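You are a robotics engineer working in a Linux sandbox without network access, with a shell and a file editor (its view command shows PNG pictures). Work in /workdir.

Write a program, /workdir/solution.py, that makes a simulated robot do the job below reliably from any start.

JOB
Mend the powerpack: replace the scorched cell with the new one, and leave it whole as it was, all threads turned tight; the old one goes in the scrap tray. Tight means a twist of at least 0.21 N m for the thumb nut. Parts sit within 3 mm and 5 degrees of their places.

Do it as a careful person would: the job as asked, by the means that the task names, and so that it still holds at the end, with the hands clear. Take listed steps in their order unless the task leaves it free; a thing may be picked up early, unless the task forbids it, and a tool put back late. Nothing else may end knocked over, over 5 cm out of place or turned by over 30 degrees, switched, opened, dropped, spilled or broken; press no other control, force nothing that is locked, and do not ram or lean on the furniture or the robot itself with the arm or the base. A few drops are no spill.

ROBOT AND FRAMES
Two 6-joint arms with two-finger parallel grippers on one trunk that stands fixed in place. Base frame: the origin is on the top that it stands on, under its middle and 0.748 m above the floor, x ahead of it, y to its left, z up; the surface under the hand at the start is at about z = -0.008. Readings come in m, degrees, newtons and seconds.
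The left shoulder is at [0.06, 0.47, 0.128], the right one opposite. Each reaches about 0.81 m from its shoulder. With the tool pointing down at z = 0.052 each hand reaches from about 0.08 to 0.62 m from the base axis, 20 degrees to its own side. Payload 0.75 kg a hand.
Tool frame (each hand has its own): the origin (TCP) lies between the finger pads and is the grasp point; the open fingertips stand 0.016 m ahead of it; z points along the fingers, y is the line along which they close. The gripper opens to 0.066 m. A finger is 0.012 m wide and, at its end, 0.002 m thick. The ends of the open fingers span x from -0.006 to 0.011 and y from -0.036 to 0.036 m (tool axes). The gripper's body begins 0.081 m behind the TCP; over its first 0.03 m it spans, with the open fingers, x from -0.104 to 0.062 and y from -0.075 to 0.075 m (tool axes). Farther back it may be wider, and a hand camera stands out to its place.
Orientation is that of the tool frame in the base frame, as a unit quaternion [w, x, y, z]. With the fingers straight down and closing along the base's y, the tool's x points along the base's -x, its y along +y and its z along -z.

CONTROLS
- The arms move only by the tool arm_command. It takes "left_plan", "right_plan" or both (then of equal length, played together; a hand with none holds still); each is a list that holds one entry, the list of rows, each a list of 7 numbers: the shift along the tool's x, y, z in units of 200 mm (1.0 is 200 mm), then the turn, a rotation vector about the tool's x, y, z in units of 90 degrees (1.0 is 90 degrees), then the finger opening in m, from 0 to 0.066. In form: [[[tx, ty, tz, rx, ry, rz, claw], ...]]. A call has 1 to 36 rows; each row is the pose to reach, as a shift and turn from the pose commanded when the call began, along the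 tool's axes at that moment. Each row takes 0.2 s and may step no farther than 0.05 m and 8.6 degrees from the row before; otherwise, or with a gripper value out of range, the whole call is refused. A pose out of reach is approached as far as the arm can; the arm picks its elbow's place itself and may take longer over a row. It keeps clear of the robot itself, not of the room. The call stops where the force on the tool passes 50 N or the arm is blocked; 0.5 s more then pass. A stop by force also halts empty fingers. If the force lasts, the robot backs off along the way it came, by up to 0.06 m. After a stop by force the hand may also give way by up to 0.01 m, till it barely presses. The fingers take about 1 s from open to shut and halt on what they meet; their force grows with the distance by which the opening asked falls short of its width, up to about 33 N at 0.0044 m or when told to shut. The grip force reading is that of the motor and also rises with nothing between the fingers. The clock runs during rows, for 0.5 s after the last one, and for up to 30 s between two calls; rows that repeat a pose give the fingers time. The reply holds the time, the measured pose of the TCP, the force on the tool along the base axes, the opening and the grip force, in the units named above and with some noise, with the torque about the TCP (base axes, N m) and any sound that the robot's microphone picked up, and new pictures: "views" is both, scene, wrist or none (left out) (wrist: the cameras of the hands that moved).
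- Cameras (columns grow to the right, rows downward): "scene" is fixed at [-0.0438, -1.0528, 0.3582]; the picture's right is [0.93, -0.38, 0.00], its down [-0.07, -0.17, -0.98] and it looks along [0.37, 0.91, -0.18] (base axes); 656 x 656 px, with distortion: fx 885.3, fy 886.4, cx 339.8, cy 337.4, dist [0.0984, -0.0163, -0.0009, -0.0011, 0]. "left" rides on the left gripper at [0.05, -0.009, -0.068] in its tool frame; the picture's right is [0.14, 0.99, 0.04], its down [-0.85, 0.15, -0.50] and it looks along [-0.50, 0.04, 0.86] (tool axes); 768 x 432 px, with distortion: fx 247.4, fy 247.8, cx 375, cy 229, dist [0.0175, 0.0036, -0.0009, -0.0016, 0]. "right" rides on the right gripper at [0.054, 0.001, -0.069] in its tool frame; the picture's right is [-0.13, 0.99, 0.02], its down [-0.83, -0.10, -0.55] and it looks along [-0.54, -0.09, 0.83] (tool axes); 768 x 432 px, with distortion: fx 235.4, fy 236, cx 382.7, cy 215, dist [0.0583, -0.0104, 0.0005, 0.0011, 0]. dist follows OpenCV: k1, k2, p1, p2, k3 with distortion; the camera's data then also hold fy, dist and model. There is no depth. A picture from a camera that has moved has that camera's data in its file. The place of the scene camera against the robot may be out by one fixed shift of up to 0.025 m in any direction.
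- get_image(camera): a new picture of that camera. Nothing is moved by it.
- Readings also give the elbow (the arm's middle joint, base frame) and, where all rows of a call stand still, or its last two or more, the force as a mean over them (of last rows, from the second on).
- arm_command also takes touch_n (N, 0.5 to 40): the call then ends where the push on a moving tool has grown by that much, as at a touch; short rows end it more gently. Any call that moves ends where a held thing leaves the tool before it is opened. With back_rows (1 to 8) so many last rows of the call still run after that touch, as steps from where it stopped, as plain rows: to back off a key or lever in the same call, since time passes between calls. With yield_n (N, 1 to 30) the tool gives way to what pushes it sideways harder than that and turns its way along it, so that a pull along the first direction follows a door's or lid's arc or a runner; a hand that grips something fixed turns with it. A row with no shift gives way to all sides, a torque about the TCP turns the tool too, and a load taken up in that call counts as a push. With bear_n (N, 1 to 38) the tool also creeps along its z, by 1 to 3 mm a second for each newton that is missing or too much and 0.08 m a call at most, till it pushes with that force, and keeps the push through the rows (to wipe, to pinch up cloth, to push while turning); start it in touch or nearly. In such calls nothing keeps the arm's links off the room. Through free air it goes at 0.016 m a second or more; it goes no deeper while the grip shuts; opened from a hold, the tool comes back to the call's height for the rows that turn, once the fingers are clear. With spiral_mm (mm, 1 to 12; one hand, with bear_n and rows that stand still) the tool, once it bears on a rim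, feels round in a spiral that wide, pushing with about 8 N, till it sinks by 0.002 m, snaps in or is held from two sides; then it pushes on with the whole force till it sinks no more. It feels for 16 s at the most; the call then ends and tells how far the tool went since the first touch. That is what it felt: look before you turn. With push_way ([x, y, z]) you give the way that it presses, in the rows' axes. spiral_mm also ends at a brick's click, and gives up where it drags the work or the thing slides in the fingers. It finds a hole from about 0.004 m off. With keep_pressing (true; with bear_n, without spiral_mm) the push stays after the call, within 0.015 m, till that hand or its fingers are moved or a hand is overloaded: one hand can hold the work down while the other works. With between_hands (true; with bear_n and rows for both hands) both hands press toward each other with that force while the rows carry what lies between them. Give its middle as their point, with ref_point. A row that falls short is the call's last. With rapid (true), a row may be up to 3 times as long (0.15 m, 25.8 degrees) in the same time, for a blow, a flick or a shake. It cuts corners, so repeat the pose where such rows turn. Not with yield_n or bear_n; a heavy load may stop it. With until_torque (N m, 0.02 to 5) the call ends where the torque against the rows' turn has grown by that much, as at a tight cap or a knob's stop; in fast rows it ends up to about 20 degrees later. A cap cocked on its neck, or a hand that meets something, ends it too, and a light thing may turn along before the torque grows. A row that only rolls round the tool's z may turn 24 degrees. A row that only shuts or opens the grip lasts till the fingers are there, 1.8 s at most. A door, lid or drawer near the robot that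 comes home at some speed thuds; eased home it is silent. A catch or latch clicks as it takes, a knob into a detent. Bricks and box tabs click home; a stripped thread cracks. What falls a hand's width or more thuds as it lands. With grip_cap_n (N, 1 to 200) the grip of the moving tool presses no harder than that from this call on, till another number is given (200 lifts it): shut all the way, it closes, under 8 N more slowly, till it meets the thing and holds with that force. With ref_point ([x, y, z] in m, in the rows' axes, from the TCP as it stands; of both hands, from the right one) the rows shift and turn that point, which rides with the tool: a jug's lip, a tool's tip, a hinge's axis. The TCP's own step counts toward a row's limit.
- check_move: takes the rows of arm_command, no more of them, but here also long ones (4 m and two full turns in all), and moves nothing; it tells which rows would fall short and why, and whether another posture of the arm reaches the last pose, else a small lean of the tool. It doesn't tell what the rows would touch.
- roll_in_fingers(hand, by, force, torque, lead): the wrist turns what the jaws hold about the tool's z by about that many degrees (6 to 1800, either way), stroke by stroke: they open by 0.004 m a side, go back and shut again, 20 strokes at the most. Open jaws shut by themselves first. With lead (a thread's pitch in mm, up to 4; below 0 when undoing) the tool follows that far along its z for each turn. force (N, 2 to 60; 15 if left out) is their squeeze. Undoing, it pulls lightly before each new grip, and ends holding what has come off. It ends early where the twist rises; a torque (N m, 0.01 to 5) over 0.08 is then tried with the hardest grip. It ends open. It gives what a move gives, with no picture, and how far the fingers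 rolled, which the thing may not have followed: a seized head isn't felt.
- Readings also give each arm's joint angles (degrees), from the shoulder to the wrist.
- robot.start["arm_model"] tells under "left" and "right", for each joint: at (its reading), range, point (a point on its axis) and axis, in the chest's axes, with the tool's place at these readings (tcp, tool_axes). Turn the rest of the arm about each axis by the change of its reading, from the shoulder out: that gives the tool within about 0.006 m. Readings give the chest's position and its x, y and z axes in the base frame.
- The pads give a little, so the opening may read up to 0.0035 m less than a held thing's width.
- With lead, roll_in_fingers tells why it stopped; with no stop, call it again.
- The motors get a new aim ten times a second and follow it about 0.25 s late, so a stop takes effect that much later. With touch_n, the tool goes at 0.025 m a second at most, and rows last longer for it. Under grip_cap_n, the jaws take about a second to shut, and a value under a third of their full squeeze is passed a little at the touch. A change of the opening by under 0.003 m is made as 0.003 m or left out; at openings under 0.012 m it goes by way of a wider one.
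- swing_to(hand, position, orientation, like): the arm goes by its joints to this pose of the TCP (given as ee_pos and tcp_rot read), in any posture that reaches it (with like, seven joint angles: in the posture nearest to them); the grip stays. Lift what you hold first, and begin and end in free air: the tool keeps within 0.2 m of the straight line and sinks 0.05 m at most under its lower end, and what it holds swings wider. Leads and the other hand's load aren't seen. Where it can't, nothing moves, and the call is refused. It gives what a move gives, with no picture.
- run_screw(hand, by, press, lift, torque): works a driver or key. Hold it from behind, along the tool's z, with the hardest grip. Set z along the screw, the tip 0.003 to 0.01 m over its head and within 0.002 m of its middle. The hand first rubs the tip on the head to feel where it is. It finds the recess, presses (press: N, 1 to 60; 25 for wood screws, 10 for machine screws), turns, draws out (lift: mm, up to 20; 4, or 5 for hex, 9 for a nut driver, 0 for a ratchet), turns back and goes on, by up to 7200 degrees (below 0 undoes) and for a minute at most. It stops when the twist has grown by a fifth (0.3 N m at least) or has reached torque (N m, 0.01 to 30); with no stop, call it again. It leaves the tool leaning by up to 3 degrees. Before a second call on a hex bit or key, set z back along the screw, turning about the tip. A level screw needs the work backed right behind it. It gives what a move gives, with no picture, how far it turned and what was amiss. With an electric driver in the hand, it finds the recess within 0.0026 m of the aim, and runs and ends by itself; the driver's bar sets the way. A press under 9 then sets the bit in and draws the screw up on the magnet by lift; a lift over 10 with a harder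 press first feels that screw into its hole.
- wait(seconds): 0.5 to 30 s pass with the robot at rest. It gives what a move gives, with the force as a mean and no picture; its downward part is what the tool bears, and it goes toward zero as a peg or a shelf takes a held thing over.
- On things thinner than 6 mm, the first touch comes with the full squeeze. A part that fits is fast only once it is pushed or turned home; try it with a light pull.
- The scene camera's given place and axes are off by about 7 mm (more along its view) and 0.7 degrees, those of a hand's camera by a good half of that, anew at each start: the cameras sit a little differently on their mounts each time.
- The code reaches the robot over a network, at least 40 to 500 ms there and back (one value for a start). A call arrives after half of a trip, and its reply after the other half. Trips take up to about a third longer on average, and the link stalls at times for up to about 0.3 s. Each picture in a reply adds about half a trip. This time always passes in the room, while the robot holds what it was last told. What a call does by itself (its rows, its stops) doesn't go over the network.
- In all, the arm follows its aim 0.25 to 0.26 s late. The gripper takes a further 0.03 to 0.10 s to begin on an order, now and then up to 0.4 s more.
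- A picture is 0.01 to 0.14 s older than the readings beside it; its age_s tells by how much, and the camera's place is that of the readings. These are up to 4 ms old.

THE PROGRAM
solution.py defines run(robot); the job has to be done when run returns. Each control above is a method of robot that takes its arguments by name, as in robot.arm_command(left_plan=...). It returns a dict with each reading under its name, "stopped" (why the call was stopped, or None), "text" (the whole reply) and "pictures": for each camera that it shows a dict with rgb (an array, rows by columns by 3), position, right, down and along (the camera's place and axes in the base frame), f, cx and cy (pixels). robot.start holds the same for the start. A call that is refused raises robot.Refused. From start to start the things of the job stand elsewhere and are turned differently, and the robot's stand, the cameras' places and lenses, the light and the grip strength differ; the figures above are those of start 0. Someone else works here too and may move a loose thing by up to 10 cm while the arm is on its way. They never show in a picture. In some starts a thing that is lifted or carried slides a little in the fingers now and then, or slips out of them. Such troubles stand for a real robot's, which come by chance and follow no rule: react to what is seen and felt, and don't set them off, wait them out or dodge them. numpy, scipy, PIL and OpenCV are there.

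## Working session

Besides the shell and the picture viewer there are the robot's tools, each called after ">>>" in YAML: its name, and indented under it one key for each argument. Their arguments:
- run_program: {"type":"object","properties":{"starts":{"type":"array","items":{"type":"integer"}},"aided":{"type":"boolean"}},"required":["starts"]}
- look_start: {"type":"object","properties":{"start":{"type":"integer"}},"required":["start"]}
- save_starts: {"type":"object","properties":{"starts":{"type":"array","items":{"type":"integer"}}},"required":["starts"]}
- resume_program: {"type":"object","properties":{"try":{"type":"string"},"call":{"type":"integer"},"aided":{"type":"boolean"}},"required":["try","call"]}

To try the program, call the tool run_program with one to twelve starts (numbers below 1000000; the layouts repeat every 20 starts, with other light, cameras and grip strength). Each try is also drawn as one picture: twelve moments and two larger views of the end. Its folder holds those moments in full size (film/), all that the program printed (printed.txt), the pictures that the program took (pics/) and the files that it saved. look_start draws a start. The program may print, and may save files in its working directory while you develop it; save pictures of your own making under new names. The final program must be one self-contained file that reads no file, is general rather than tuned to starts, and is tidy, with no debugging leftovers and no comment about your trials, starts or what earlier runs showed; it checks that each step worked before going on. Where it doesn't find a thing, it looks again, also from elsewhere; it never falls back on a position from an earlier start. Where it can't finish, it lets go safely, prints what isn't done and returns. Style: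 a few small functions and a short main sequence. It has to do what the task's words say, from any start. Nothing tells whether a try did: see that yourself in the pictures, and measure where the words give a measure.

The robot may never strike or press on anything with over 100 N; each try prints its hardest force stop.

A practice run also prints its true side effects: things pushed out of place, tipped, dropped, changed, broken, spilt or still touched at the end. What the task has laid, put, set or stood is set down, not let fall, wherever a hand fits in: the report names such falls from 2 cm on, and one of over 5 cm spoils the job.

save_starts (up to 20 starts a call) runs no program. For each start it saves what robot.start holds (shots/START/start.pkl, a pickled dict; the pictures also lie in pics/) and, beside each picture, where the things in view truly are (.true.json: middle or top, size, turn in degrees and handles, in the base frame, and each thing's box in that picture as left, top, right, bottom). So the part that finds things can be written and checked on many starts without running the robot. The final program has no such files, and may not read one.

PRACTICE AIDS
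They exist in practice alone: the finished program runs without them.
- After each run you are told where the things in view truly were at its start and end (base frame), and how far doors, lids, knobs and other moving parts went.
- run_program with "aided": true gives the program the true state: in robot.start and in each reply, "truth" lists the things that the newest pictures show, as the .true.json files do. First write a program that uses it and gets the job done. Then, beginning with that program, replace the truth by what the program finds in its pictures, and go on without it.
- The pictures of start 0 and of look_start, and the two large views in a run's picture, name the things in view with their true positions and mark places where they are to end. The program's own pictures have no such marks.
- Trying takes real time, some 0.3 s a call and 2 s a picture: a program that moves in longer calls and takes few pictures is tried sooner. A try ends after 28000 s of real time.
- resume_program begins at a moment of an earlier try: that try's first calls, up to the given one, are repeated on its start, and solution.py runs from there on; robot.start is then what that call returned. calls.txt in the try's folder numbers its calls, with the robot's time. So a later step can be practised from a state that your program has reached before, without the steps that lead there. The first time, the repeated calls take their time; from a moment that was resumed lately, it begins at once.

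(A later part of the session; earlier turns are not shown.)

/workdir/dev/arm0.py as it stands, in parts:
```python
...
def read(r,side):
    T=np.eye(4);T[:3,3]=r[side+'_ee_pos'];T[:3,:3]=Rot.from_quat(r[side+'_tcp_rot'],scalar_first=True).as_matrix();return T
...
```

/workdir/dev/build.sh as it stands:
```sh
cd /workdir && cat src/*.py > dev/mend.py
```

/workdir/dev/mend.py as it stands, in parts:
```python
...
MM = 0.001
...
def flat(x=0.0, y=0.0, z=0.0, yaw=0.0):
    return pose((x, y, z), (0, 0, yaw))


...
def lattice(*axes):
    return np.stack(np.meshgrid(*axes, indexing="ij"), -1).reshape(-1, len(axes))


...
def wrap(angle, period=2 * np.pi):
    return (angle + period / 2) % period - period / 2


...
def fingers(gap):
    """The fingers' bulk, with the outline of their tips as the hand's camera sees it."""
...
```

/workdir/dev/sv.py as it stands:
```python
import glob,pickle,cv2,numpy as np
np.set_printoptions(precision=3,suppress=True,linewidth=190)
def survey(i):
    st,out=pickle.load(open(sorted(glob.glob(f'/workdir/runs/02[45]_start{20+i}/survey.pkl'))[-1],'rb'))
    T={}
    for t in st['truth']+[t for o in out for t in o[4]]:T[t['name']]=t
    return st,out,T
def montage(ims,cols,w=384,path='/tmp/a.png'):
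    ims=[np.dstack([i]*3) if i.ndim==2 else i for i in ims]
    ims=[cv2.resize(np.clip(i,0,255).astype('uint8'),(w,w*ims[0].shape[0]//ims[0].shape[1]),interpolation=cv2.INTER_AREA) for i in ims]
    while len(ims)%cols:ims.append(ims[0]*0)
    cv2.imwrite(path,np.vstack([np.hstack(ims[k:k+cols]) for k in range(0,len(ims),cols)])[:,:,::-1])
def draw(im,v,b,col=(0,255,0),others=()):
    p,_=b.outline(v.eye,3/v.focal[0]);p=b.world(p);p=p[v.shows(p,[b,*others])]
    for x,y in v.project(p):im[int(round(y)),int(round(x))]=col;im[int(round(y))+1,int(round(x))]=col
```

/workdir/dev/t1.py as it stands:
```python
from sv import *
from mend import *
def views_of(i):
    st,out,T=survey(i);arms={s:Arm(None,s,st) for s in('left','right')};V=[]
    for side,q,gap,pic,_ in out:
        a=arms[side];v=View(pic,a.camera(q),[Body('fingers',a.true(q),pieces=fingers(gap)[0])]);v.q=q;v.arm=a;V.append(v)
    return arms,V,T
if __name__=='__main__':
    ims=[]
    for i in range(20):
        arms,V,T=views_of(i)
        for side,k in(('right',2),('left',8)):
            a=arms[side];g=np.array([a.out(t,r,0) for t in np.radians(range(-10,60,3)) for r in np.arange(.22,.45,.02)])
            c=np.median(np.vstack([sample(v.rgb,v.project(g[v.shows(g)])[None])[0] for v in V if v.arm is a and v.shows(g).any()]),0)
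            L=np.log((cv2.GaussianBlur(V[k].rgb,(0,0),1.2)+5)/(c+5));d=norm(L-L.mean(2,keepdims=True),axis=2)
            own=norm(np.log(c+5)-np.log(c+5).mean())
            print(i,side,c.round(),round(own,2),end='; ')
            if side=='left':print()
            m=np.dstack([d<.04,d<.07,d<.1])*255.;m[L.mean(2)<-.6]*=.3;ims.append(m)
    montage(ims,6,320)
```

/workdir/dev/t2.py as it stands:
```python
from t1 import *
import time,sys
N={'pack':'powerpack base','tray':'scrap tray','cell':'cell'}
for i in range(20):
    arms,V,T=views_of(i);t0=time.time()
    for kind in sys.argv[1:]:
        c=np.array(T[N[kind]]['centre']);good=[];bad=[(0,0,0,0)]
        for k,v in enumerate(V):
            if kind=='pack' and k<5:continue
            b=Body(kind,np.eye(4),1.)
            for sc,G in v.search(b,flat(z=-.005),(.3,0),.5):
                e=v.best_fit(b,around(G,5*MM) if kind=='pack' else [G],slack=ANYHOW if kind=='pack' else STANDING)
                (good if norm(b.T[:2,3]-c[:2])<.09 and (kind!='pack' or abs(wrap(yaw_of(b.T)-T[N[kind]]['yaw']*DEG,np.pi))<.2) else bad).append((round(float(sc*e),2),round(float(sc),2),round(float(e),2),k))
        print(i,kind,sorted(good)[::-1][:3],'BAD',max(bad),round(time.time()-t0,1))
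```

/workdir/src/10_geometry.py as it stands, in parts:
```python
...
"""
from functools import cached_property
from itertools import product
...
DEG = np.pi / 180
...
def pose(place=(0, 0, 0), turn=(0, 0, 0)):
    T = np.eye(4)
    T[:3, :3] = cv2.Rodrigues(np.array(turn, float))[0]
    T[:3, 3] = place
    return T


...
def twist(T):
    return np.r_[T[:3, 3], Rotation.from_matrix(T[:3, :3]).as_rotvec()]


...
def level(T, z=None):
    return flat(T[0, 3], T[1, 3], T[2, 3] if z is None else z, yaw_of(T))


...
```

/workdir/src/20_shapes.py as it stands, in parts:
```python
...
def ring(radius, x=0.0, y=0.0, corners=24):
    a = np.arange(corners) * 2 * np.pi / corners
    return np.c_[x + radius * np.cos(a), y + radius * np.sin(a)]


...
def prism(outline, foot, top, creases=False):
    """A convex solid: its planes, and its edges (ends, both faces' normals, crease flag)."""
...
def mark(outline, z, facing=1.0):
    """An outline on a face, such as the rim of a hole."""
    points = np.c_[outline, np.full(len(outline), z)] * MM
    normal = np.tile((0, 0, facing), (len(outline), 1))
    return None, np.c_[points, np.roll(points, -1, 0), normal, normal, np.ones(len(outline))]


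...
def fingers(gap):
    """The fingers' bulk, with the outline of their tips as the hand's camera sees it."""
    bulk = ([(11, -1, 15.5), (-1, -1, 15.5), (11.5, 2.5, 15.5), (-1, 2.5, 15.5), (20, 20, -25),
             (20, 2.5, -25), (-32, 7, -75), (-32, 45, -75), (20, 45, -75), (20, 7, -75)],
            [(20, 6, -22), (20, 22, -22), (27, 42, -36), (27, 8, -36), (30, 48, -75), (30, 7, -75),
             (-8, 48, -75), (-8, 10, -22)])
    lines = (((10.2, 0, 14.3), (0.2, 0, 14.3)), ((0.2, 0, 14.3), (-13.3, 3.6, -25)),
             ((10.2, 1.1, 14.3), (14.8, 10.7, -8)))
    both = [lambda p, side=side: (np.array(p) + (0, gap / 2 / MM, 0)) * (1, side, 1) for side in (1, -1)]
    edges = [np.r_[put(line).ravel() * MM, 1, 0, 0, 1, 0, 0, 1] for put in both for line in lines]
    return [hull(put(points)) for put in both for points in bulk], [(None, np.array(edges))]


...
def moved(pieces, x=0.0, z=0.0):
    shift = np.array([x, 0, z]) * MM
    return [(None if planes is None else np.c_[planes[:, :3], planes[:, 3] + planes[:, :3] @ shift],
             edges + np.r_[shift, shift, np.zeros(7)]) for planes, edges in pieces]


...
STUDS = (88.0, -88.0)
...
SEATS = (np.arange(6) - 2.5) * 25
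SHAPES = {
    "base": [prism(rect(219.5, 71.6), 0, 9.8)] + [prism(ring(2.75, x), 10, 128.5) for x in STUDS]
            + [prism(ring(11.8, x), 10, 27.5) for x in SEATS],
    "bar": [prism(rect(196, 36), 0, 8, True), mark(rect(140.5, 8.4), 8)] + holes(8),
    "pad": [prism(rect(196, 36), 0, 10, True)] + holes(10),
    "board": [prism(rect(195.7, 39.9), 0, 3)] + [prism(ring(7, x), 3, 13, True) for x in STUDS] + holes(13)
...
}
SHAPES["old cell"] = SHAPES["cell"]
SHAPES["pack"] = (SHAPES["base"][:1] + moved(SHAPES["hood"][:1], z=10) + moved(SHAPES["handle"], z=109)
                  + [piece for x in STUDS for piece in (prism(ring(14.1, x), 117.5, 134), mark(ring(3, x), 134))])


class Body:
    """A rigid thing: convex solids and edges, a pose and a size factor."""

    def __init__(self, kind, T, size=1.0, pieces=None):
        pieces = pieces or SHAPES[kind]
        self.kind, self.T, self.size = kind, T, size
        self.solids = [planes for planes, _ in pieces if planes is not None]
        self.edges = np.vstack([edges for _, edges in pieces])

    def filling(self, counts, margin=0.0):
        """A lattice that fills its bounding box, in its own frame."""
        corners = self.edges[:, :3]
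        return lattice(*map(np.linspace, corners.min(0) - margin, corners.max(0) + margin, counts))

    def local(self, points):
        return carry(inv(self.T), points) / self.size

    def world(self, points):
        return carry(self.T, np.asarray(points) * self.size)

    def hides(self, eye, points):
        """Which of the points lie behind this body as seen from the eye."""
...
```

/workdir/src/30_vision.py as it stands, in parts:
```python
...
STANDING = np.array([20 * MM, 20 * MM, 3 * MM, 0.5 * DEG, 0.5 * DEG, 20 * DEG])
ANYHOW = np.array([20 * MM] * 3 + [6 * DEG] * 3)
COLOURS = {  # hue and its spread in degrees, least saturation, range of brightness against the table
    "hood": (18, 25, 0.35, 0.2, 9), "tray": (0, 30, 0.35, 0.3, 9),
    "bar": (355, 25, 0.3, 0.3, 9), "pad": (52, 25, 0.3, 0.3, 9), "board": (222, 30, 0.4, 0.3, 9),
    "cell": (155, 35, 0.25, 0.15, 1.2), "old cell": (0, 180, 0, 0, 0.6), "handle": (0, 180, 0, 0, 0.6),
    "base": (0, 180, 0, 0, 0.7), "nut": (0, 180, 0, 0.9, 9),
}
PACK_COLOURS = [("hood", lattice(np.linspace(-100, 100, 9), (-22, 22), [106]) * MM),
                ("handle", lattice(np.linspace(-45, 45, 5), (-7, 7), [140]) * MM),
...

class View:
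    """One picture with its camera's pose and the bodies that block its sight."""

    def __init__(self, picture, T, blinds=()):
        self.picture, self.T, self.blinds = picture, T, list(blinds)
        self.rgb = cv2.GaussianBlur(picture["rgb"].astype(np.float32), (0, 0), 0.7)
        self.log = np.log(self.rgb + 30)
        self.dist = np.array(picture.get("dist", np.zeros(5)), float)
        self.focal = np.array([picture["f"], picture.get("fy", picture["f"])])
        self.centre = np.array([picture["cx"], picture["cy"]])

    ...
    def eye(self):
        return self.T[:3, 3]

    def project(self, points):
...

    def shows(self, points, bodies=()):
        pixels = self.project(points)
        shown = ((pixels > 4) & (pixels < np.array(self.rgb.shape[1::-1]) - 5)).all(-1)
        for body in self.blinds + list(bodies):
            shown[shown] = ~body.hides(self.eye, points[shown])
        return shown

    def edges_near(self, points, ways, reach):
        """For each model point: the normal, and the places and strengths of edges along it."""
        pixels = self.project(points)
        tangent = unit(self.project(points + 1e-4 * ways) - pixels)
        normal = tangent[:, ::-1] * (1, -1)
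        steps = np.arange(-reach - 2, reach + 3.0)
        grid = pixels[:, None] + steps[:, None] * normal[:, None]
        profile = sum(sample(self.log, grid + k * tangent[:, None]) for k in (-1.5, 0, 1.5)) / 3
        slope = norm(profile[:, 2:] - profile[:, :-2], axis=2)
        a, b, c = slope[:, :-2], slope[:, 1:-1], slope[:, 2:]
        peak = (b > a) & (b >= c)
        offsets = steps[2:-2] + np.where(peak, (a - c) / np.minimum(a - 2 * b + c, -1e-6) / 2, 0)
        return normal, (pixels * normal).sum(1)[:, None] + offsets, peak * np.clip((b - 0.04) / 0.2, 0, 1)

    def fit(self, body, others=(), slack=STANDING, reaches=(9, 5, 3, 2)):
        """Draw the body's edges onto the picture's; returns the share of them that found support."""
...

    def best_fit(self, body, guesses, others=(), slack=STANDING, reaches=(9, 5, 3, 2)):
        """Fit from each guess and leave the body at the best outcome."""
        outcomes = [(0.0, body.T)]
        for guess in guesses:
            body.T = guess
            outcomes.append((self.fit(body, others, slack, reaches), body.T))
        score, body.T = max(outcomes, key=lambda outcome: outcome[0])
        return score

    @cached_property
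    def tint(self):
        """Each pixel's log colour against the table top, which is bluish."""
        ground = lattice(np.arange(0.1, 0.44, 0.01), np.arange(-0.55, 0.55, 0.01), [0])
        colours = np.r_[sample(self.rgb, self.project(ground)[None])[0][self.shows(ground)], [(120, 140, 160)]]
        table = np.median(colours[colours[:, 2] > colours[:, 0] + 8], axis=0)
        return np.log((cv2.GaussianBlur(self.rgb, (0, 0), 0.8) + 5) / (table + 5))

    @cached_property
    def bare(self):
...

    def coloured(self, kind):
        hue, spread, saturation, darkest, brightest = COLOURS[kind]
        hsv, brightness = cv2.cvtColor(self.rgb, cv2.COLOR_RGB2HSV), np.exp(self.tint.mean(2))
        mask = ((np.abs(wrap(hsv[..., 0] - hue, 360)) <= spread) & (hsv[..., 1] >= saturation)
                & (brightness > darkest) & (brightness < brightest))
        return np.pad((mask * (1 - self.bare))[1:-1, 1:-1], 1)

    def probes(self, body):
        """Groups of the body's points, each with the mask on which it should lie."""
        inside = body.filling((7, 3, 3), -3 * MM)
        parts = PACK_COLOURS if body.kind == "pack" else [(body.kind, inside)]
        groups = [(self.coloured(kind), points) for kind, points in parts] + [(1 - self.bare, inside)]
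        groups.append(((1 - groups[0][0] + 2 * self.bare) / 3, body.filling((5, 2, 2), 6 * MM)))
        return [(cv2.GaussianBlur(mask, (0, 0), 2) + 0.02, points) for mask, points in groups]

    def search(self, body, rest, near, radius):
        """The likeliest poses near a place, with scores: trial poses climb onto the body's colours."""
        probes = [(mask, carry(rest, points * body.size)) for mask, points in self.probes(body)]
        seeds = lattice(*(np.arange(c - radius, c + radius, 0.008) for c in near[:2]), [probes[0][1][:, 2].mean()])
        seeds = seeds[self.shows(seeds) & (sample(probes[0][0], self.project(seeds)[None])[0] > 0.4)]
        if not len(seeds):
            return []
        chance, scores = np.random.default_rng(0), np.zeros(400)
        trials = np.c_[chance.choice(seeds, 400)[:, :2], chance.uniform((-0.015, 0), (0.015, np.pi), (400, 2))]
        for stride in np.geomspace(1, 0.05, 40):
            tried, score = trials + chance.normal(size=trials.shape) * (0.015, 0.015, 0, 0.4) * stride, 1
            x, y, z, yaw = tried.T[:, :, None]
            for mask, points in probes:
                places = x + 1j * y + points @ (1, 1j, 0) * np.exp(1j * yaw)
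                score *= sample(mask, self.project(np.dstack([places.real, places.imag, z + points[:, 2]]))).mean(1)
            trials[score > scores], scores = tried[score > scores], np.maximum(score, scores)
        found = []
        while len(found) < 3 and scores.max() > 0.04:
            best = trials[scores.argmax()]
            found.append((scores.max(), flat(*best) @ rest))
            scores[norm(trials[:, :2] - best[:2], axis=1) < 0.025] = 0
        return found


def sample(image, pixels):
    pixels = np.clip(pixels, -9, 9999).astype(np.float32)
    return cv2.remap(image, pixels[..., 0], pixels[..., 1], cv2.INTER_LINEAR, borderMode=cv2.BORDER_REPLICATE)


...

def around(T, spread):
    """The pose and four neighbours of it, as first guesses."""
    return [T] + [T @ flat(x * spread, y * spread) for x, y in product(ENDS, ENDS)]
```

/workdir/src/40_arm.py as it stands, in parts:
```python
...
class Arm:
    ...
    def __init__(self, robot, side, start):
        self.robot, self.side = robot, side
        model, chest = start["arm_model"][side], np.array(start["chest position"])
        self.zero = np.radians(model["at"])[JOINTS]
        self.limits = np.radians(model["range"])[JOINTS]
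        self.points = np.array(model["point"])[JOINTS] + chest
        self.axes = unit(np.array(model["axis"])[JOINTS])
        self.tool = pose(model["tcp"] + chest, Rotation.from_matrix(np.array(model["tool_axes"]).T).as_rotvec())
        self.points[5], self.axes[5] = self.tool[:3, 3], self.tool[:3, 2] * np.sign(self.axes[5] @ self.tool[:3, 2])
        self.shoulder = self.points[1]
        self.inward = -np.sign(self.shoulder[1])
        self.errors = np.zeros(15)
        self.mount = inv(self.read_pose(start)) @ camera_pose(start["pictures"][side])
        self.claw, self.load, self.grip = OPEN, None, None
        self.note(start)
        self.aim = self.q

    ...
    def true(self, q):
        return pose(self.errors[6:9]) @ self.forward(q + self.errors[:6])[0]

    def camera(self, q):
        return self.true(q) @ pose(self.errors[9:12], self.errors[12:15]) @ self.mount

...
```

```bash
cd /workdir && python3 - <<'EOF'
s=open('src/20_shapes.py').read()
s=s.replace('''    a = np.arange(corners) * 2 * np.pi / corners
''','''    a = (np.arange(corners) + 0.5) * 2 * np.pi / corners
''')
old=s[s.index('SHAPES["old cell"]'):s.index("    def local(self")]
new='''SHAPES["old cell"] = SHAPES["cell"]
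ON_PACK = dict(SHAPES, nut=[prism(ring(14.1), 0.5, 17), mark(ring(3), 17)])


class Body:
    """A rigid thing: convex solids and edges, a pose, a size factor and its home (x, z) on the pack."""

    def __init__(self, kind, T=np.eye(4), size=1.0, pieces=None, home=None):
        self.kind, self.T, self.size, self.home = kind, T, size, home
        self.shape(pieces or SHAPES[kind])

    def shape(self, pieces):
        self.pieces = pieces
        self.solids = [planes for planes, _ in pieces if planes is not None]
        self.edges = np.vstack([edges for _, edges in pieces])

    def filling(self, counts=(7, 2, 3), margin=-6 * MM):
        """A lattice that fills its bounding box, in its own frame."""
        corners = self.edges[:, :3]
        return lattice(*map(np.linspace, corners.min(0) - margin, corners.max(0) + margin, counts))

    def patches(self):
        """Kinds of colour, each with the points that show it."""
        return [(self.kind, self.filling())]

'''
s=s.replace(old,new)
s=s.rstrip('\n')+'''


class Pack(Body):
    """The base together with the parts that sit on it at present."""

    def __init__(self):
        super().__init__("pack", pieces=SHAPES["base"])
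        self.cells = [Body("cell", home=(x, 10)) for x in SEATS]
        self.layers = [Body(kind, home=(0, z))
                       for kind, z in (("bar", 75), ("pad", 83), ("board", 93), ("hood", 10), ("handle", 109))]
        self.nuts = [Body("nut", home=(x, 117)) for x in STUDS]
        self.stack(self.cells + self.layers + self.nuts)

    def stack(self, parts):
        self.parts = parts
        self.shape(SHAPES["base"] + [piece for part in parts for piece in moved(ON_PACK[part.kind], *part.home)])

    def patches(self):
        covers = [k for k, part in enumerate(self.parts) if part in self.layers[:4]]
        return [(part.kind, part.filling() + np.insert(part.home, 1, 0) * MM) for part in self.parts[covers[-1]:]] \\
            if covers else [("base", Body("base", pieces=SHAPES["base"][:1]).filling())]

    def seat(self, part):
        x, z = np.array(part.home) * MM * self.size
        return self.T @ flat(x, 0, z)


'''
open('src/20_shapes.py','w').write(s)
s=open('src/30_vision.py').read()
s=s.replace(s[s.index("PACK_COLOURS ="):s.index("\n\nclass View")],"")
old=s[s.index("    def probes("):s.index("    def search(")]
new='''    def probes(self, body):
        """Groups of the body's points, each with the mask on which it should lie."""
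        groups = [(self.coloured(kind), points) for kind, points in body.patches()]
        groups += [(1 - self.bare, body.filling()),
                   ((1 - groups[0][0] + 2 * self.bare) / 3, body.filling((5, 2, 2), 6 * MM))]
        return [(cv2.GaussianBlur(mask, (0, 0), 2) + 0.02, points) for mask, points in groups]

'''
s=s.replace(old,new).replace("scores.max() > 0.04","scores.max() > 0.02")
open('src/30_vision.py','w').write(s)
EOF
sh dev/build.sh; cd dev; sed -i "s/if kind=='pack' and k<5:continue/pass/; s/b=Body(kind,np.eye(4),1.)/b=Pack() if kind=='pack' else Body(kind)/" t2.py; sed -i "s/\[::-1\]\[:3\]/[::-1][:5]/" t2.py; python3 t2.py pack
```

```text
0 pack [(0.17, 0.22, 0.76, 7), (0.12, 0.16, 0.74, 6), (0.07, 0.1, 0.74, 6), (0.06, 0.07, 0.78, 8), (0.02, 0.04, 0.46, 5)] BAD (0.01, 0.03, 0.44, 2) 4.5
1 pack [(0.08, 0.1, 0.82, 4), (0.06, 0.08, 0.82, 9), (0.05, 0.11, 0.52, 7), (0.05, 0.06, 0.74, 8), (0.03, 0.05, 0.7, 3)] BAD (0.02, 0.06, 0.35, 0) 6.8
2 pack [(0.21, 0.29, 0.72, 8), (0.12, 0.2, 0.61, 4), (0.12, 0.15, 0.77, 7), (0.09, 0.15, 0.62, 4), (0.06, 0.07, 0.81, 9)] BAD (0.01, 0.04, 0.27, 9) 6.1
3 pack [(0.22, 0.29, 0.75, 7), (0.16, 0.24, 0.67, 6), (0.09, 0.12, 0.77, 5), (0.07, 0.07, 0.91, 8), (0.06, 0.08, 0.66, 2)] BAD (0.01, 0.06, 0.19, 1) 6.0
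4 pack [(0.19, 0.27, 0.68, 8), (0.08, 0.11, 0.72, 7), (0.01, 0.03, 0.24, 6), (0.01, 0.03, 0.23, 5)] BAD (0.01, 0.05, 0.17, 8) 4.5
5 pack [(0.13, 0.17, 0.75, 8), (0.08, 0.11, 0.69, 2), (0.05, 0.07, 0.69, 2), (0.02, 0.05, 0.48, 5), (0.02, 0.03, 0.72, 7)] BAD (0.01, 0.07, 0.17, 3) 4.8
6 pack [(0.29, 0.34, 0.85, 9), (0.17, 0.25, 0.67, 2), (0.14, 0.21, 0.67, 2), (0.14, 0.2, 0.73, 4), (0.09, 0.12, 0.75, 7)] BAD (0.02, 0.05, 0.34, 9) 7.3
7 pack [(0.16, 0.21, 0.75, 2), (0.12, 0.15, 0.78, 4), (0.08, 0.11, 0.75, 2), (0.08, 0.1, 0.77, 3), (0.07, 0.07, 0.87, 9)] BAD (0.01, 0.05, 0.25, 1) 5.9
8 pack [(0.22, 0.28, 0.78, 8), (0.1, 0.15, 0.68, 7), (0.03, 0.07, 0.44, 6), (0.02, 0.05, 0.29, 7), (0.02, 0.04, 0.47, 1)] BAD (0.02, 0.11, 0.17, 5) 7.2
9 pack [(0.12, 0.18, 0.66, 5), (0.11, 0.17, 0.67, 1), (0.09, 0.14, 0.69, 6), (0.03, 0.08, 0.35, 6)] BAD (0.02, 0.11, 0.22, 1) 6.2
10 pack [(0.09, 0.12, 0.72, 6), (0.08, 0.13, 0.61, 4), (0.08, 0.11, 0.7, 7), (0.04, 0.09, 0.48, 6), (0.03, 0.09, 0.33, 4)] BAD (0.01, 0.05, 0.15, 6) 5.4
11 pack [(0.34, 0.42, 0.81, 9), (0.19, 0.29, 0.66, 8), (0.13, 0.21, 0.63, 7), (0.06, 0.11, 0.55, 6), (0.02, 0.03, 0.74, 3)] BAD (0.01, 0.04, 0.18, 3) 4.8
12 pack [(0.14, 0.17, 0.82, 8), (0.13, 0.17, 0.78, 7), (0.12, 0.17, 0.69, 4), (0.09, 0.13, 0.73, 6), (0.05, 0.08, 0.55, 4)] BAD (0.01, 0.07, 0.18, 9) 6.4
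13 pack [(0.13, 0.19, 0.71, 7), (0.13, 0.19, 0.67, 9), (0.11, 0.15, 0.73, 8), (0.06, 0.08, 0.71, 7), (0.03, 0.05, 0.71, 6)] BAD (0.0, 0.02, 0.23, 6) 4.1
14 pack [(0.12, 0.14, 0.83, 3), (0.11, 0.15, 0.72, 7), (0.05, 0.1, 0.53, 6), (0.05, 0.08, 0.62, 3), (0.01, 0.03, 0.5, 6)] BAD (0.02, 0.08, 0.21, 1) 6.0
15 pack [(0.26, 0.36, 0.71, 7), (0.22, 0.3, 0.72, 6), (0.16, 0.23, 0.72, 6), (0.11, 0.18, 0.58, 1), (0.11, 0.17, 0.63, 5)] BAD (0.01, 0.07, 0.18, 1) 7.0
16 pack [(0.14, 0.17, 0.8, 3), (0.04, 0.06, 0.61, 6), (0.02, 0.04, 0.59, 6), (0.02, 0.03, 0.63, 8), (0.02, 0.02, 0.77, 2)] BAD (0.01, 0.04, 0.31, 4) 4.8
17 pack [(0.08, 0.13, 0.61, 7), (0.02, 0.05, 0.41, 2)] BAD (0.01, 0.03, 0.39, 2) 4.3
18 pack [(0.3, 0.35, 0.86, 9), (0.15, 0.23, 0.65, 2), (0.14, 0.21, 0.65, 4), (0.14, 0.18, 0.76, 7), (0.07, 0.09, 0.77, 7)] BAD (0.03, 0.09, 0.36, 6) 6.6
19 pack [(0.14, 0.21, 0.67, 1), (0.12, 0.17, 0.68, 6), (0.11, 0.17, 0.67, 1), (0.07, 0.11, 0.67, 6), (0.07, 0.11, 0.63, 7)] BAD (0.03, 0.1, 0.28, 2) 6.2
```

```bash
cd /workdir && python3 - <<'EOF'
s=open('src/30_vision.py').read()
old=s[s.index("    def best_fit("):s.index("    @cached_property\n    def tint")]
s=s.replace(old,'')
s=s.replace('''    def probes(self, body):''','''    def colour_share(self, body, others=()):
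        """How much of the body shows its colours; a body that is mostly hidden gets little."""
        shares = []
        for kind, points in body.patches():
            shown = self.shows(body.world(points), others)
            hits = sample(self.coloured(kind), self.project(body.world(points))[None])[0]
            shares.append(hits[shown].sum() / max(shown.sum(), len(shown) / 2))
        return np.mean(shares)

    def match(self, body, guesses, others=(), slack=STANDING):
        """Fit from each guess and move the body to the best outcome. Returns its score, 0 if none will do."""
        outcomes = [(0.0, body.T)]
        for guess in guesses:
            body.T = guess
            edges = self.fit(body, others, slack)
            if edges > (0.55 if body.kind == "pack" else 0.35):
                colours = self.colour_share(body, others)
                outcomes.append((edges * colours ** 0.3 * (colours > 0.25), body.T))
        score, body.T = max(outcomes, key=lambda outcome: outcome[0])
        return score

    def probes(self, body):''')
s=s.replace('''            found.append((scores.max(), flat(*best) @ rest))
''','''            found.append(flat(*best) @ rest)
''').replace("The likeliest poses near a place, with scores: trial","The likeliest poses near a place: trial")
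s=s.replace('''        return found

''','''        return [guess for T in found for guess in around(T)]

''')
s=s.replace('''def around(T, spread):''','''def around(T, spread=4 * MM):''')
s=s.replace('''        hue, spread, saturation, darkest, brightest = COLOURS[kind]
        hsv, brightness = cv2.cvtColor(self.rgb, cv2.COLOR_RGB2HSV), np.exp(self.tint.mean(2))
        mask = ((np.abs(wrap(hsv[..., 0] - hue, 360)) <= spread) & (hsv[..., 1] >= saturation)
                & (brightness > darkest) & (brightness < brightest))
        return np.pad((mask * (1 - self.bare))[1:-1, 1:-1], 1)
''','''        if kind not in self.masks:
            hue, spread, saturation, darkest, brightest = COLOURS[kind]
            hsv, brightness = cv2.cvtColor(self.rgb, cv2.COLOR_RGB2HSV), np.exp(self.tint.mean(2))
            mask = ((np.abs(wrap(hsv[..., 0] - hue, 360)) <= spread) & (hsv[..., 1] >= saturation)
                    & (brightness > darkest) & (brightness < brightest))
            self.masks[kind] = np.pad((mask * (1 - self.bare))[1:-1, 1:-1], 1)
        return self.masks[kind]
''').replace("self.picture, self.T, self.blinds = picture, T, list(blinds)","self.picture, self.T, self.blinds, self.masks = picture, T, list(blinds), {}")
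open('src/30_vision.py','w').write(s)
s=open('src/20_shapes.py').read()
s=s.replace('''    lines = (((10.2, 0, 14.3), (0.2, 0, 14.3)), ((0.2, 0, 14.3), (-13.3, 3.6, -25)),
             ((10.2, 1.1, 14.3), (14.8, 10.7, -8)))''','''    lines = (((8.9, 0, 14.3), (-1.1, 0, 14.3)), ((-1.1, 0, 14.3), (-14.6, 3.6, -25)),
             ((8.9, 1.1, 14.3), (13.5, 10.7, -8)))''')
open('src/20_shapes.py','w').write(s)
EOF
sed -n 1,32p src/30_vision.py
```

```text
# ---------------------------------------------------------------- vision

STANDING = np.array([20 * MM, 20 * MM, 3 * MM, 0.5 * DEG, 0.5 * DEG, 20 * DEG])
ANYHOW = np.array([20 * MM] * 3 + [6 * DEG] * 3)

COLOURS = {  # hue and its spread in degrees, least saturation, range of brightness against the table
    "hood": (18, 25, 0.35, 0.2, 9), "tray": (0, 30, 0.35, 0.3, 9),
    "bar": (355, 25, 0.3, 0.3, 9), "pad": (52, 25, 0.3, 0.3, 9), "board": (222, 30, 0.4, 0.3, 9),
    "cell": (155, 35, 0.25, 0.15, 1.2), "old cell": (0, 180, 0, 0, 0.6), "handle": (0, 180, 0, 0, 0.6),
    "base": (0, 180, 0, 0, 0.7), "nut": (0, 180, 0, 0.9, 9),
}


class View:
    """One picture with its camera's pose and the bodies that block its sight."""

    def __init__(self, picture, T, blinds=()):
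        self.picture, self.T, self.blinds, self.masks = picture, T, list(blinds), {}
        self.rgb = cv2.GaussianBlur(picture["rgb"].astype(np.float32), (0, 0), 0.7)
        self.log = np.log(self.rgb + 30)
        self.dist = np.array(picture.get("dist", np.zeros(5)), float)
        self.focal = np.array([picture["f"], picture.get("fy", picture["f"])])
        self.centre = np.array([picture["cx"], picture["cy"]])

    @property
    def eye(self):
        return self.T[:3, 3]

    def project(self, points):
        seen = (points - self.eye) @ self.T[:3, :3]
        depth = np.maximum(seen[..., 2], 1e-4)
        x, y = seen[..., 0] / depth, seen[..., 1] / depth
```

```bash
cd /workdir && python3 - <<'EOF'
s=open('src/30_vision.py').read()
s=s.replace("        self.log = np.log(self.rgb + 30)\n","")
s=s.replace("profile = sum(sample(self.log, grid + k * tangent[:, None]) for k in (-1.5, 0, 1.5)) / 3","profile = np.log(sum(sample(self.rgb, grid + k * tangent[:, None]) for k in (-1.5, 0, 1.5)) / 3 + 30)")
old=s[s.index("    @cached_property\n    def tint"):s.index("    def coloured(")]
new='''    @cached_property
    def table(self):
        """The colour of the table top, which is bluish."""
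        ground = lattice(np.arange(0.1, 0.44, 0.01), np.arange(-0.55, 0.55, 0.01), [0])
        colours = np.r_[self.read(self.rgb, ground)[self.shows(ground)], [(120, 140, 160)]]
        return np.median(colours[colours[:, 2] > colours[:, 0] + 8], axis=0)

    @cached_property
    def bare(self):
        """The mask of the bare table top."""
        tint = np.log((cv2.GaussianBlur(self.rgb, (0, 0), 0.8) + 5) / (self.table + 5))
        alike = (tint.std(2) < 0.045) & (tint.mean(2) > -0.8)
        return cv2.morphologyEx(alike.astype(np.float32), cv2.MORPH_OPEN, np.ones((5, 5)))

'''
s=s.replace(old,new).replace("np.exp(self.tint.mean(2))","np.cbrt(((self.rgb + 5) / (self.table + 5)).prod(2))")
s=s.replace('''            hsv, brightness = cv2.cvtColor(self.rgb, cv2.COLOR_RGB2HSV), np.cbrt''','''            hsv = cv2.cvtColor(self.rgb, cv2.COLOR_RGB2HSV)
            brightness = np.cbrt''')
s=s.replace('''    def shows(''','''    def read(self, image, points):
        return sample(image, self.project(points)[None])[0]

    def shows(''')
s=s.replace("sample(self.coloured(kind), self.project(body.world(points))[None])[0]","self.read(self.coloured(kind), body.world(points))")
s=s.replace("sample(probes[0][0], self.project(seeds)[None])[0]","self.read(probes[0][0], seeds)")
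open('src/30_vision.py','w').write(s)
EOF
cat > src/45_calib.py <<'EOF'
# ---------------------------------------------------------------- calibration

DOUBTS = np.r_[np.array([2, 1, 1.5, 3, 3, 3]) * DEG, np.array([3, 3, 3, 1.2, 0.5, 0.5]) * MM, [0.3 * DEG] * 3,
               0.1, 0.1, 0.01, 0.5, 0.05]


def place_camera(arm, view):
    """Place the camera on the hand by the outline of the fingers in its picture."""
    view, outcomes = View(view.picture, arm.mount), []
    for guess in around(np.eye(4), 3 * MM):
        tips = Body("fingers", guess, pieces=fingers(arm.gap)[1])
        outcomes.append((view.fit(tips, slack=np.repeat([2.5 * MM, 0.25 * DEG], 3)), tips.T))
    arm.mount = inv(max(outcomes, key=lambda outcome: outcome[0])[1]) @ arm.mount


def adjust(arm, pack, measure):
    """Choose the arm's errors so that its sightings agree; with measure, the pack's place and size too."""
    first, middle = level(pack.T, 0), flat(z=0.1)
    doubts = DOUBTS[:20 if measure else 15]

    def misses(x):
        arm.errors, found = x[:15], [x / doubts]
        if measure:
            pack.T, pack.size = first @ flat(*x[15:19]), 1 + x[19]
        for q, seen in arm.sightings:
            seen = flat(*seen[:3, 3] * (pack.size - 1)) @ seen @ middle
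            noise = np.repeat([0.5 * MM, 0.25 * DEG], 3) * max(norm(seen[:3, 3]) / 0.25, 1) ** 2
            found.append(twist(inv(pack.T @ middle) @ arm.camera(q) @ seen) / noise)
        return np.concatenate(found)

    return misses(least_squares(misses, 0 * doubts, x_scale=doubts, loss="soft_l1", f_scale=2).x)


def sight(arm, pack, view):
    """Note where the view shows the pack, if it does; returns its score and pose."""
    ghost, view.T = copy(pack), arm.camera(view.q)
    score = (view.match(ghost, around(pack.T, 8 * MM), slack=ANYHOW)
             or view.match(ghost, view.search(ghost, np.eye(4), (0.3, 0.05), 0.35), slack=ANYHOW))
    if score:
        seen = inv(view.T) @ ghost.T
        seen[:3, 3] /= pack.size
        arm.sightings.append((view.q, seen))
    return score, ghost.T


EOF
sed -i 's/^from functools/from copy import copy\nfrom functools/' src/10_geometry.py; sed -i 's/self.errors = np.zeros(15)/self.errors, self.sightings = np.zeros(15), []/' src/40_arm.py; sh dev/build.sh; cd dev; cat > t4.py <<'EOF'
from t1 import *
import time,sys
GRID=lattice(np.arange(-.15,.8,.01),np.arange(-.75,.75,.01));ims=[];S={}
for i in range(20):
    arms,V,T=views_of(i);pack=Pack();t0=time.time()
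    for side in('left','right'):
        a=arms[side];W=[v for v in V if v.arm is a];m=a.mount;a.gap=W[0].blinds[0] and .066;place_camera(a,W[0])
        for v in W:
            sc,G=sight(a,pack,v)
            if sc:
                if side=='left' and len(a.sightings)==1:pack.T=G
                r=adjust(a,pack,side=='left')
        print(i,side,len(a.sightings),twist(a.mount@inv(m))[:3]/MM,'rms',r[20:].std().round(2),a.errors[:6]/DEG,a.errors[9:12]/MM)
        for v in W:v.T=a.camera(v.q);v.blinds[0].T=a.true(v.q)
    tb=T['powerpack base'];print('   pack',(pack.T[:3,3]-np.r_[tb['centre'][:2],tb['foot_top_z'][0]])/MM,round(pack.size/tb['size'][0]*.22,3),time.time()-t0)
    H=np.full(len(GRID),.4)
    for v in V:
        for z in np.arange(0,.3,.015):
            k=np.nonzero(H>z)[0];P=np.c_[GRID[k],np.full(len(k),z+pack.T[2,3])]
            ok=v.read(v.bare,P)>.9;ok[ok]=v.shows(P[ok]);H[k[ok]]=z
    ims.append(cv2.resize(cv2.applyColorMap((H.reshape(95,150)[::-1,::-1]/.4*255).astype('uint8'),cv2.COLORMAP_TURBO)[:,:,::-1],None,fx=4,fy=4,interpolation=0))
montage(ims,4,500)
EOF
python3 t4.py
```

```text
0 left 3 [ 2.259  0.165 -2.018] rms 0.28 [-0.005 -0.155 -0.46   2.016 -1.509  0.397] [ 0.     0.002 -0.001]
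0 right 1 [ 1.982  0.038 -4.324] rms 0.0 [-1.41   1.57   0.687  4.248 -0.644  1.973] [-0.014 -0.044  0.007]
   pack [ 1.033 -3.263  7.334] 0.992 4.42460823059082
1 left 3 [-1.214  1.437 -1.914] rms 0.33 [-0.018 -0.139  0.077 -3.881 -0.002 -2.53 ] [ 0.059 -0.007  0.002]
1 right 3 [-0.446  0.158 -2.18 ] rms 0.83 [-0.823  0.311 -0.681  1.381  1.616 -0.921] [ 0.071 -0.039 -0.035]
   pack [6.625 7.573 7.443] 0.992 5.305201292037964
2 left 4 [-0.751  1.755  0.487] rms 0.4 [-0.001 -0.22  -0.351  0.027 -0.149  2.214] [-0.045 -0.004 -0.006]
2 right 2 [-4.512 -0.067  1.307] rms 0.34 [-0.598 -0.038 -0.509  0.492  0.228 -0.184] [ 0.046 -0.014 -0.015]
   pack [ 0.484 -0.916  5.476] 0.996 4.955130100250244
3 left 5 [ 2.672 -0.77  -4.953] rms 0.29 [ 0.004 -0.298 -0.097  2.096  2.567  4.177] [-0.082 -0.014 -0.009]
3 right 3 [ 0.281 -0.608 -0.222] rms 0.87 [ 1.033 -0.431 -0.554  0.392 -1.568  0.467] [-0.055  0.01  -0.003]
   pack [-13.413  -2.268   7.149] 0.991 4.720640659332275
4 left 2 [1.179 2.169 9.612] rms 0.44 [-0.023 -0.432 -0.22  -2.162  1.144 -6.781] [ 0.128 -0.012 -0.009]
4 right 0 [-2.69  -1.855  2.592] rms 0.44 [0. 0. 0. 0. 0. 0.] [0. 0. 0.]
   pack [-0.524  4.985  0.827] 0.997 5.601065158843994
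5 left 3 [ 1.566 -1.088 -2.27 ] rms 0.28 [-0.004 -0.187 -0.149  0.537 -0.215  0.046] [ 0.007 -0.006  0.   ]
5 right 3 [-2.107 -2.962  0.523] rms 0.86 [ 1.197 -0.073 -0.438 -1.904  0.865  1.583] [-0.088 -0.006 -0.02 ]
   pack [-1.387 -0.802  4.174] 0.994 3.593203067779541
6 left 3 [-2.283 -3.58  -2.809] rms 0.39 [-0.007  0.128  0.178 -1.508  0.856  0.917] [-0.022  0.003 -0.002]
6 right 3 [ 0.052  0.952 -0.869] rms 30.03 [-1.259  0.073 -0.402  2.469  0.578 -1.977] [ 0.123 -0.018 -0.015]
   pack [0.242 3.079 2.567] 0.997 6.026889324188232
7 left 4 [ 3.2   -3.543 -2.71 ] rms 0.17 [-0.007 -0.054 -0.194  3.098 -0.838 -0.809] [0.022 0.002 0.   ]
7 right 4 [-0.369 -0.379 -1.431] rms 0.57 [-0.864 -0.203 -0.998  0.947  0.443  2.212] [ 0.013 -0.018 -0.026]
   pack [-7.961 -6.795  2.919] 1.003 4.018481016159058
8 left 2 [-4.368  0.373  1.193] rms 0.48 [-0.038 -0.232 -0.01  -1.533 -0.539 -2.09 ] [ 0.051 -0.01   0.005]
8 right 0 [-4.137  0.543 -2.59 ] rms 0.48 [0. 0. 0. 0. 0. 0.] [0. 0. 0.]
   pack [5.097 4.822 7.025] 0.993 7.425932884216309
9 left 4 [-3.508 -1.006  1.838] rms 0.35 [ 0.007  0.238  0.03   3.099 -0.201  3.673] [-0.089  0.008  0.   ]
9 right 1 [ 1.864  1.098 -1.785] rms 0.0 [-0.634 -0.897 -0.474  3.315  1.651 -6.511] [ 0.148  0.027 -0.009]
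   pack [-5.447 -4.521  1.351] 0.988 5.666132688522339
10 left 4 [ 4.487 -2.578 -3.149] rms 0.78 [ 0.007  0.123  0.358  0.656  1.291 -1.212] [ 0.024 -0.001  0.001]
10 right 2 [ 2.329 -1.821 -4.485] rms 0.99 [ 0.677  0.607 -0.269 -2.089  1.268  2.093] [-0.101 -0.037 -0.028]
   pack [-5.257  3.5    2.705] 0.984 4.7451770305633545
11 left 4 [ 3.889 -2.591  3.8  ] rms 1.86 [ 0.033 -0.285 -1.259  0.802  0.379 -0.366] [ 0.042  0.02  -0.035]
11 right 1 [ 1.557  0.655 -2.747] rms 0.0 [ 1.216 -3.297  0.068 -0.821  7.083  4.571] [-0.099  0.09   0.014]
   pack [ -1.589  -7.034 -10.394] 1.051 4.560958623886108
12 left 4 [ 2.233  1.365 -0.755] rms 0.57 [-0.004 -0.049  0.075 -2.303  1.45   2.83 ] [-0.069 -0.006 -0.006]
12 right 2 [-2.804  1.892  2.7  ] rms 0.72 [-0.151  0.247 -0.636  0.098  1.168  1.863] [-0.039 -0.031 -0.03 ]
   pack [-0.783  8.502  8.952] 0.988 4.934765100479126
13 left 4 [-1.435  0.978 -1.491] rms 0.24 [-0.001 -0.302 -0.52  -0.511  0.136  0.081] [ 0.015  0.001 -0.012]
13 right 0 [0.388 1.883 3.408] rms 0.24 [0. 0. 0. 0. 0. 0.] [0. 0. 0.]
   pack [1.833 0.563 2.93 ] 0.999 4.981104612350464
14 left 3 [0.622 2.076 3.526] rms 0.39 [ 0.016 -0.249 -0.529 -4.952  0.375  4.436] [-0.073 -0.002 -0.014]
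14 right 1 [1.928 0.053 2.153] rms 0.0 [-2.115  1.768  0.195  1.895 -2.179 -0.972] [ 0.107 -0.063  0.001]
   pack [12.286 18.058  0.147] 0.987 6.025929689407349
15 left 5 [ 1.749  2.015 -1.478] rms 0.36 [ 0.005  0.241 -0.008  0.397  0.357  2.111] [-0.062  0.012 -0.006]
15 right 2 [ 3.497  0.735 -4.653] rms 0.16 [-1.196 -0.259 -0.111  2.454  0.353 -3.52 ] [0.142 0.008 0.   ]
   pack [-2.948 -0.595  2.66 ] 0.99 5.303228378295898
16 left 4 [-2.69   2.142 -4.235] rms 0.54 [ 0.005  0.042 -0.08   1.237  0.677  1.315] [-0.033  0.004 -0.007]
16 right 3 [0.797 2.944 0.24 ] rms 0.74 [-1.062 -0.682  0.373  3.921 -0.692  0.922] [0.042 0.045 0.029]
   pack [-9.284  1.45   5.798] 0.983 5.194652318954468
17 left 3 [-1.395  2.168 -1.52 ] rms 1.56 [ 0.039  0.573  0.36  -0.287  0.508 -1.644] [ 0.024  0.022 -0.003]
17 right 5 [-0.099  2.607  5.744] rms 0.71 [-0.197 -2.008  3.335 -2.182  0.38   0.393] [-0.016  0.13   0.09 ]
   pack [-5.171 10.13   9.003] 0.954 4.022688627243042
18 left 4 [2.263 0.087 1.071] rms 0.4 [-0.01   0.041 -0.273 -4.437 -1.811  0.203] [ 0.003  0.008 -0.   ]
18 right 2 [-4.841  0.645  1.642] rms 1.04 [-1.891  0.929 -0.63   2.08   1.243  1.359] [ 0.048 -0.064 -0.039]
   pack [14.143  6.111  1.741] 1.0 5.419811725616455
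19 left 2 [ 1.766 -2.517  4.401] rms 1.6 [ 0.002  0.617  0.292  1.008  1.605 -1.687] [ 0.026  0.024 -0.011]
19 right 2 [-1.118 -1.816  0.489] rms 0.78 [ 1.517  0.196  1.303  1.04  -1.607  7.661] [-0.193  0.037  0.042]
   pack [-6.585  6.937 -4.383] 0.967 5.71071982383728
```

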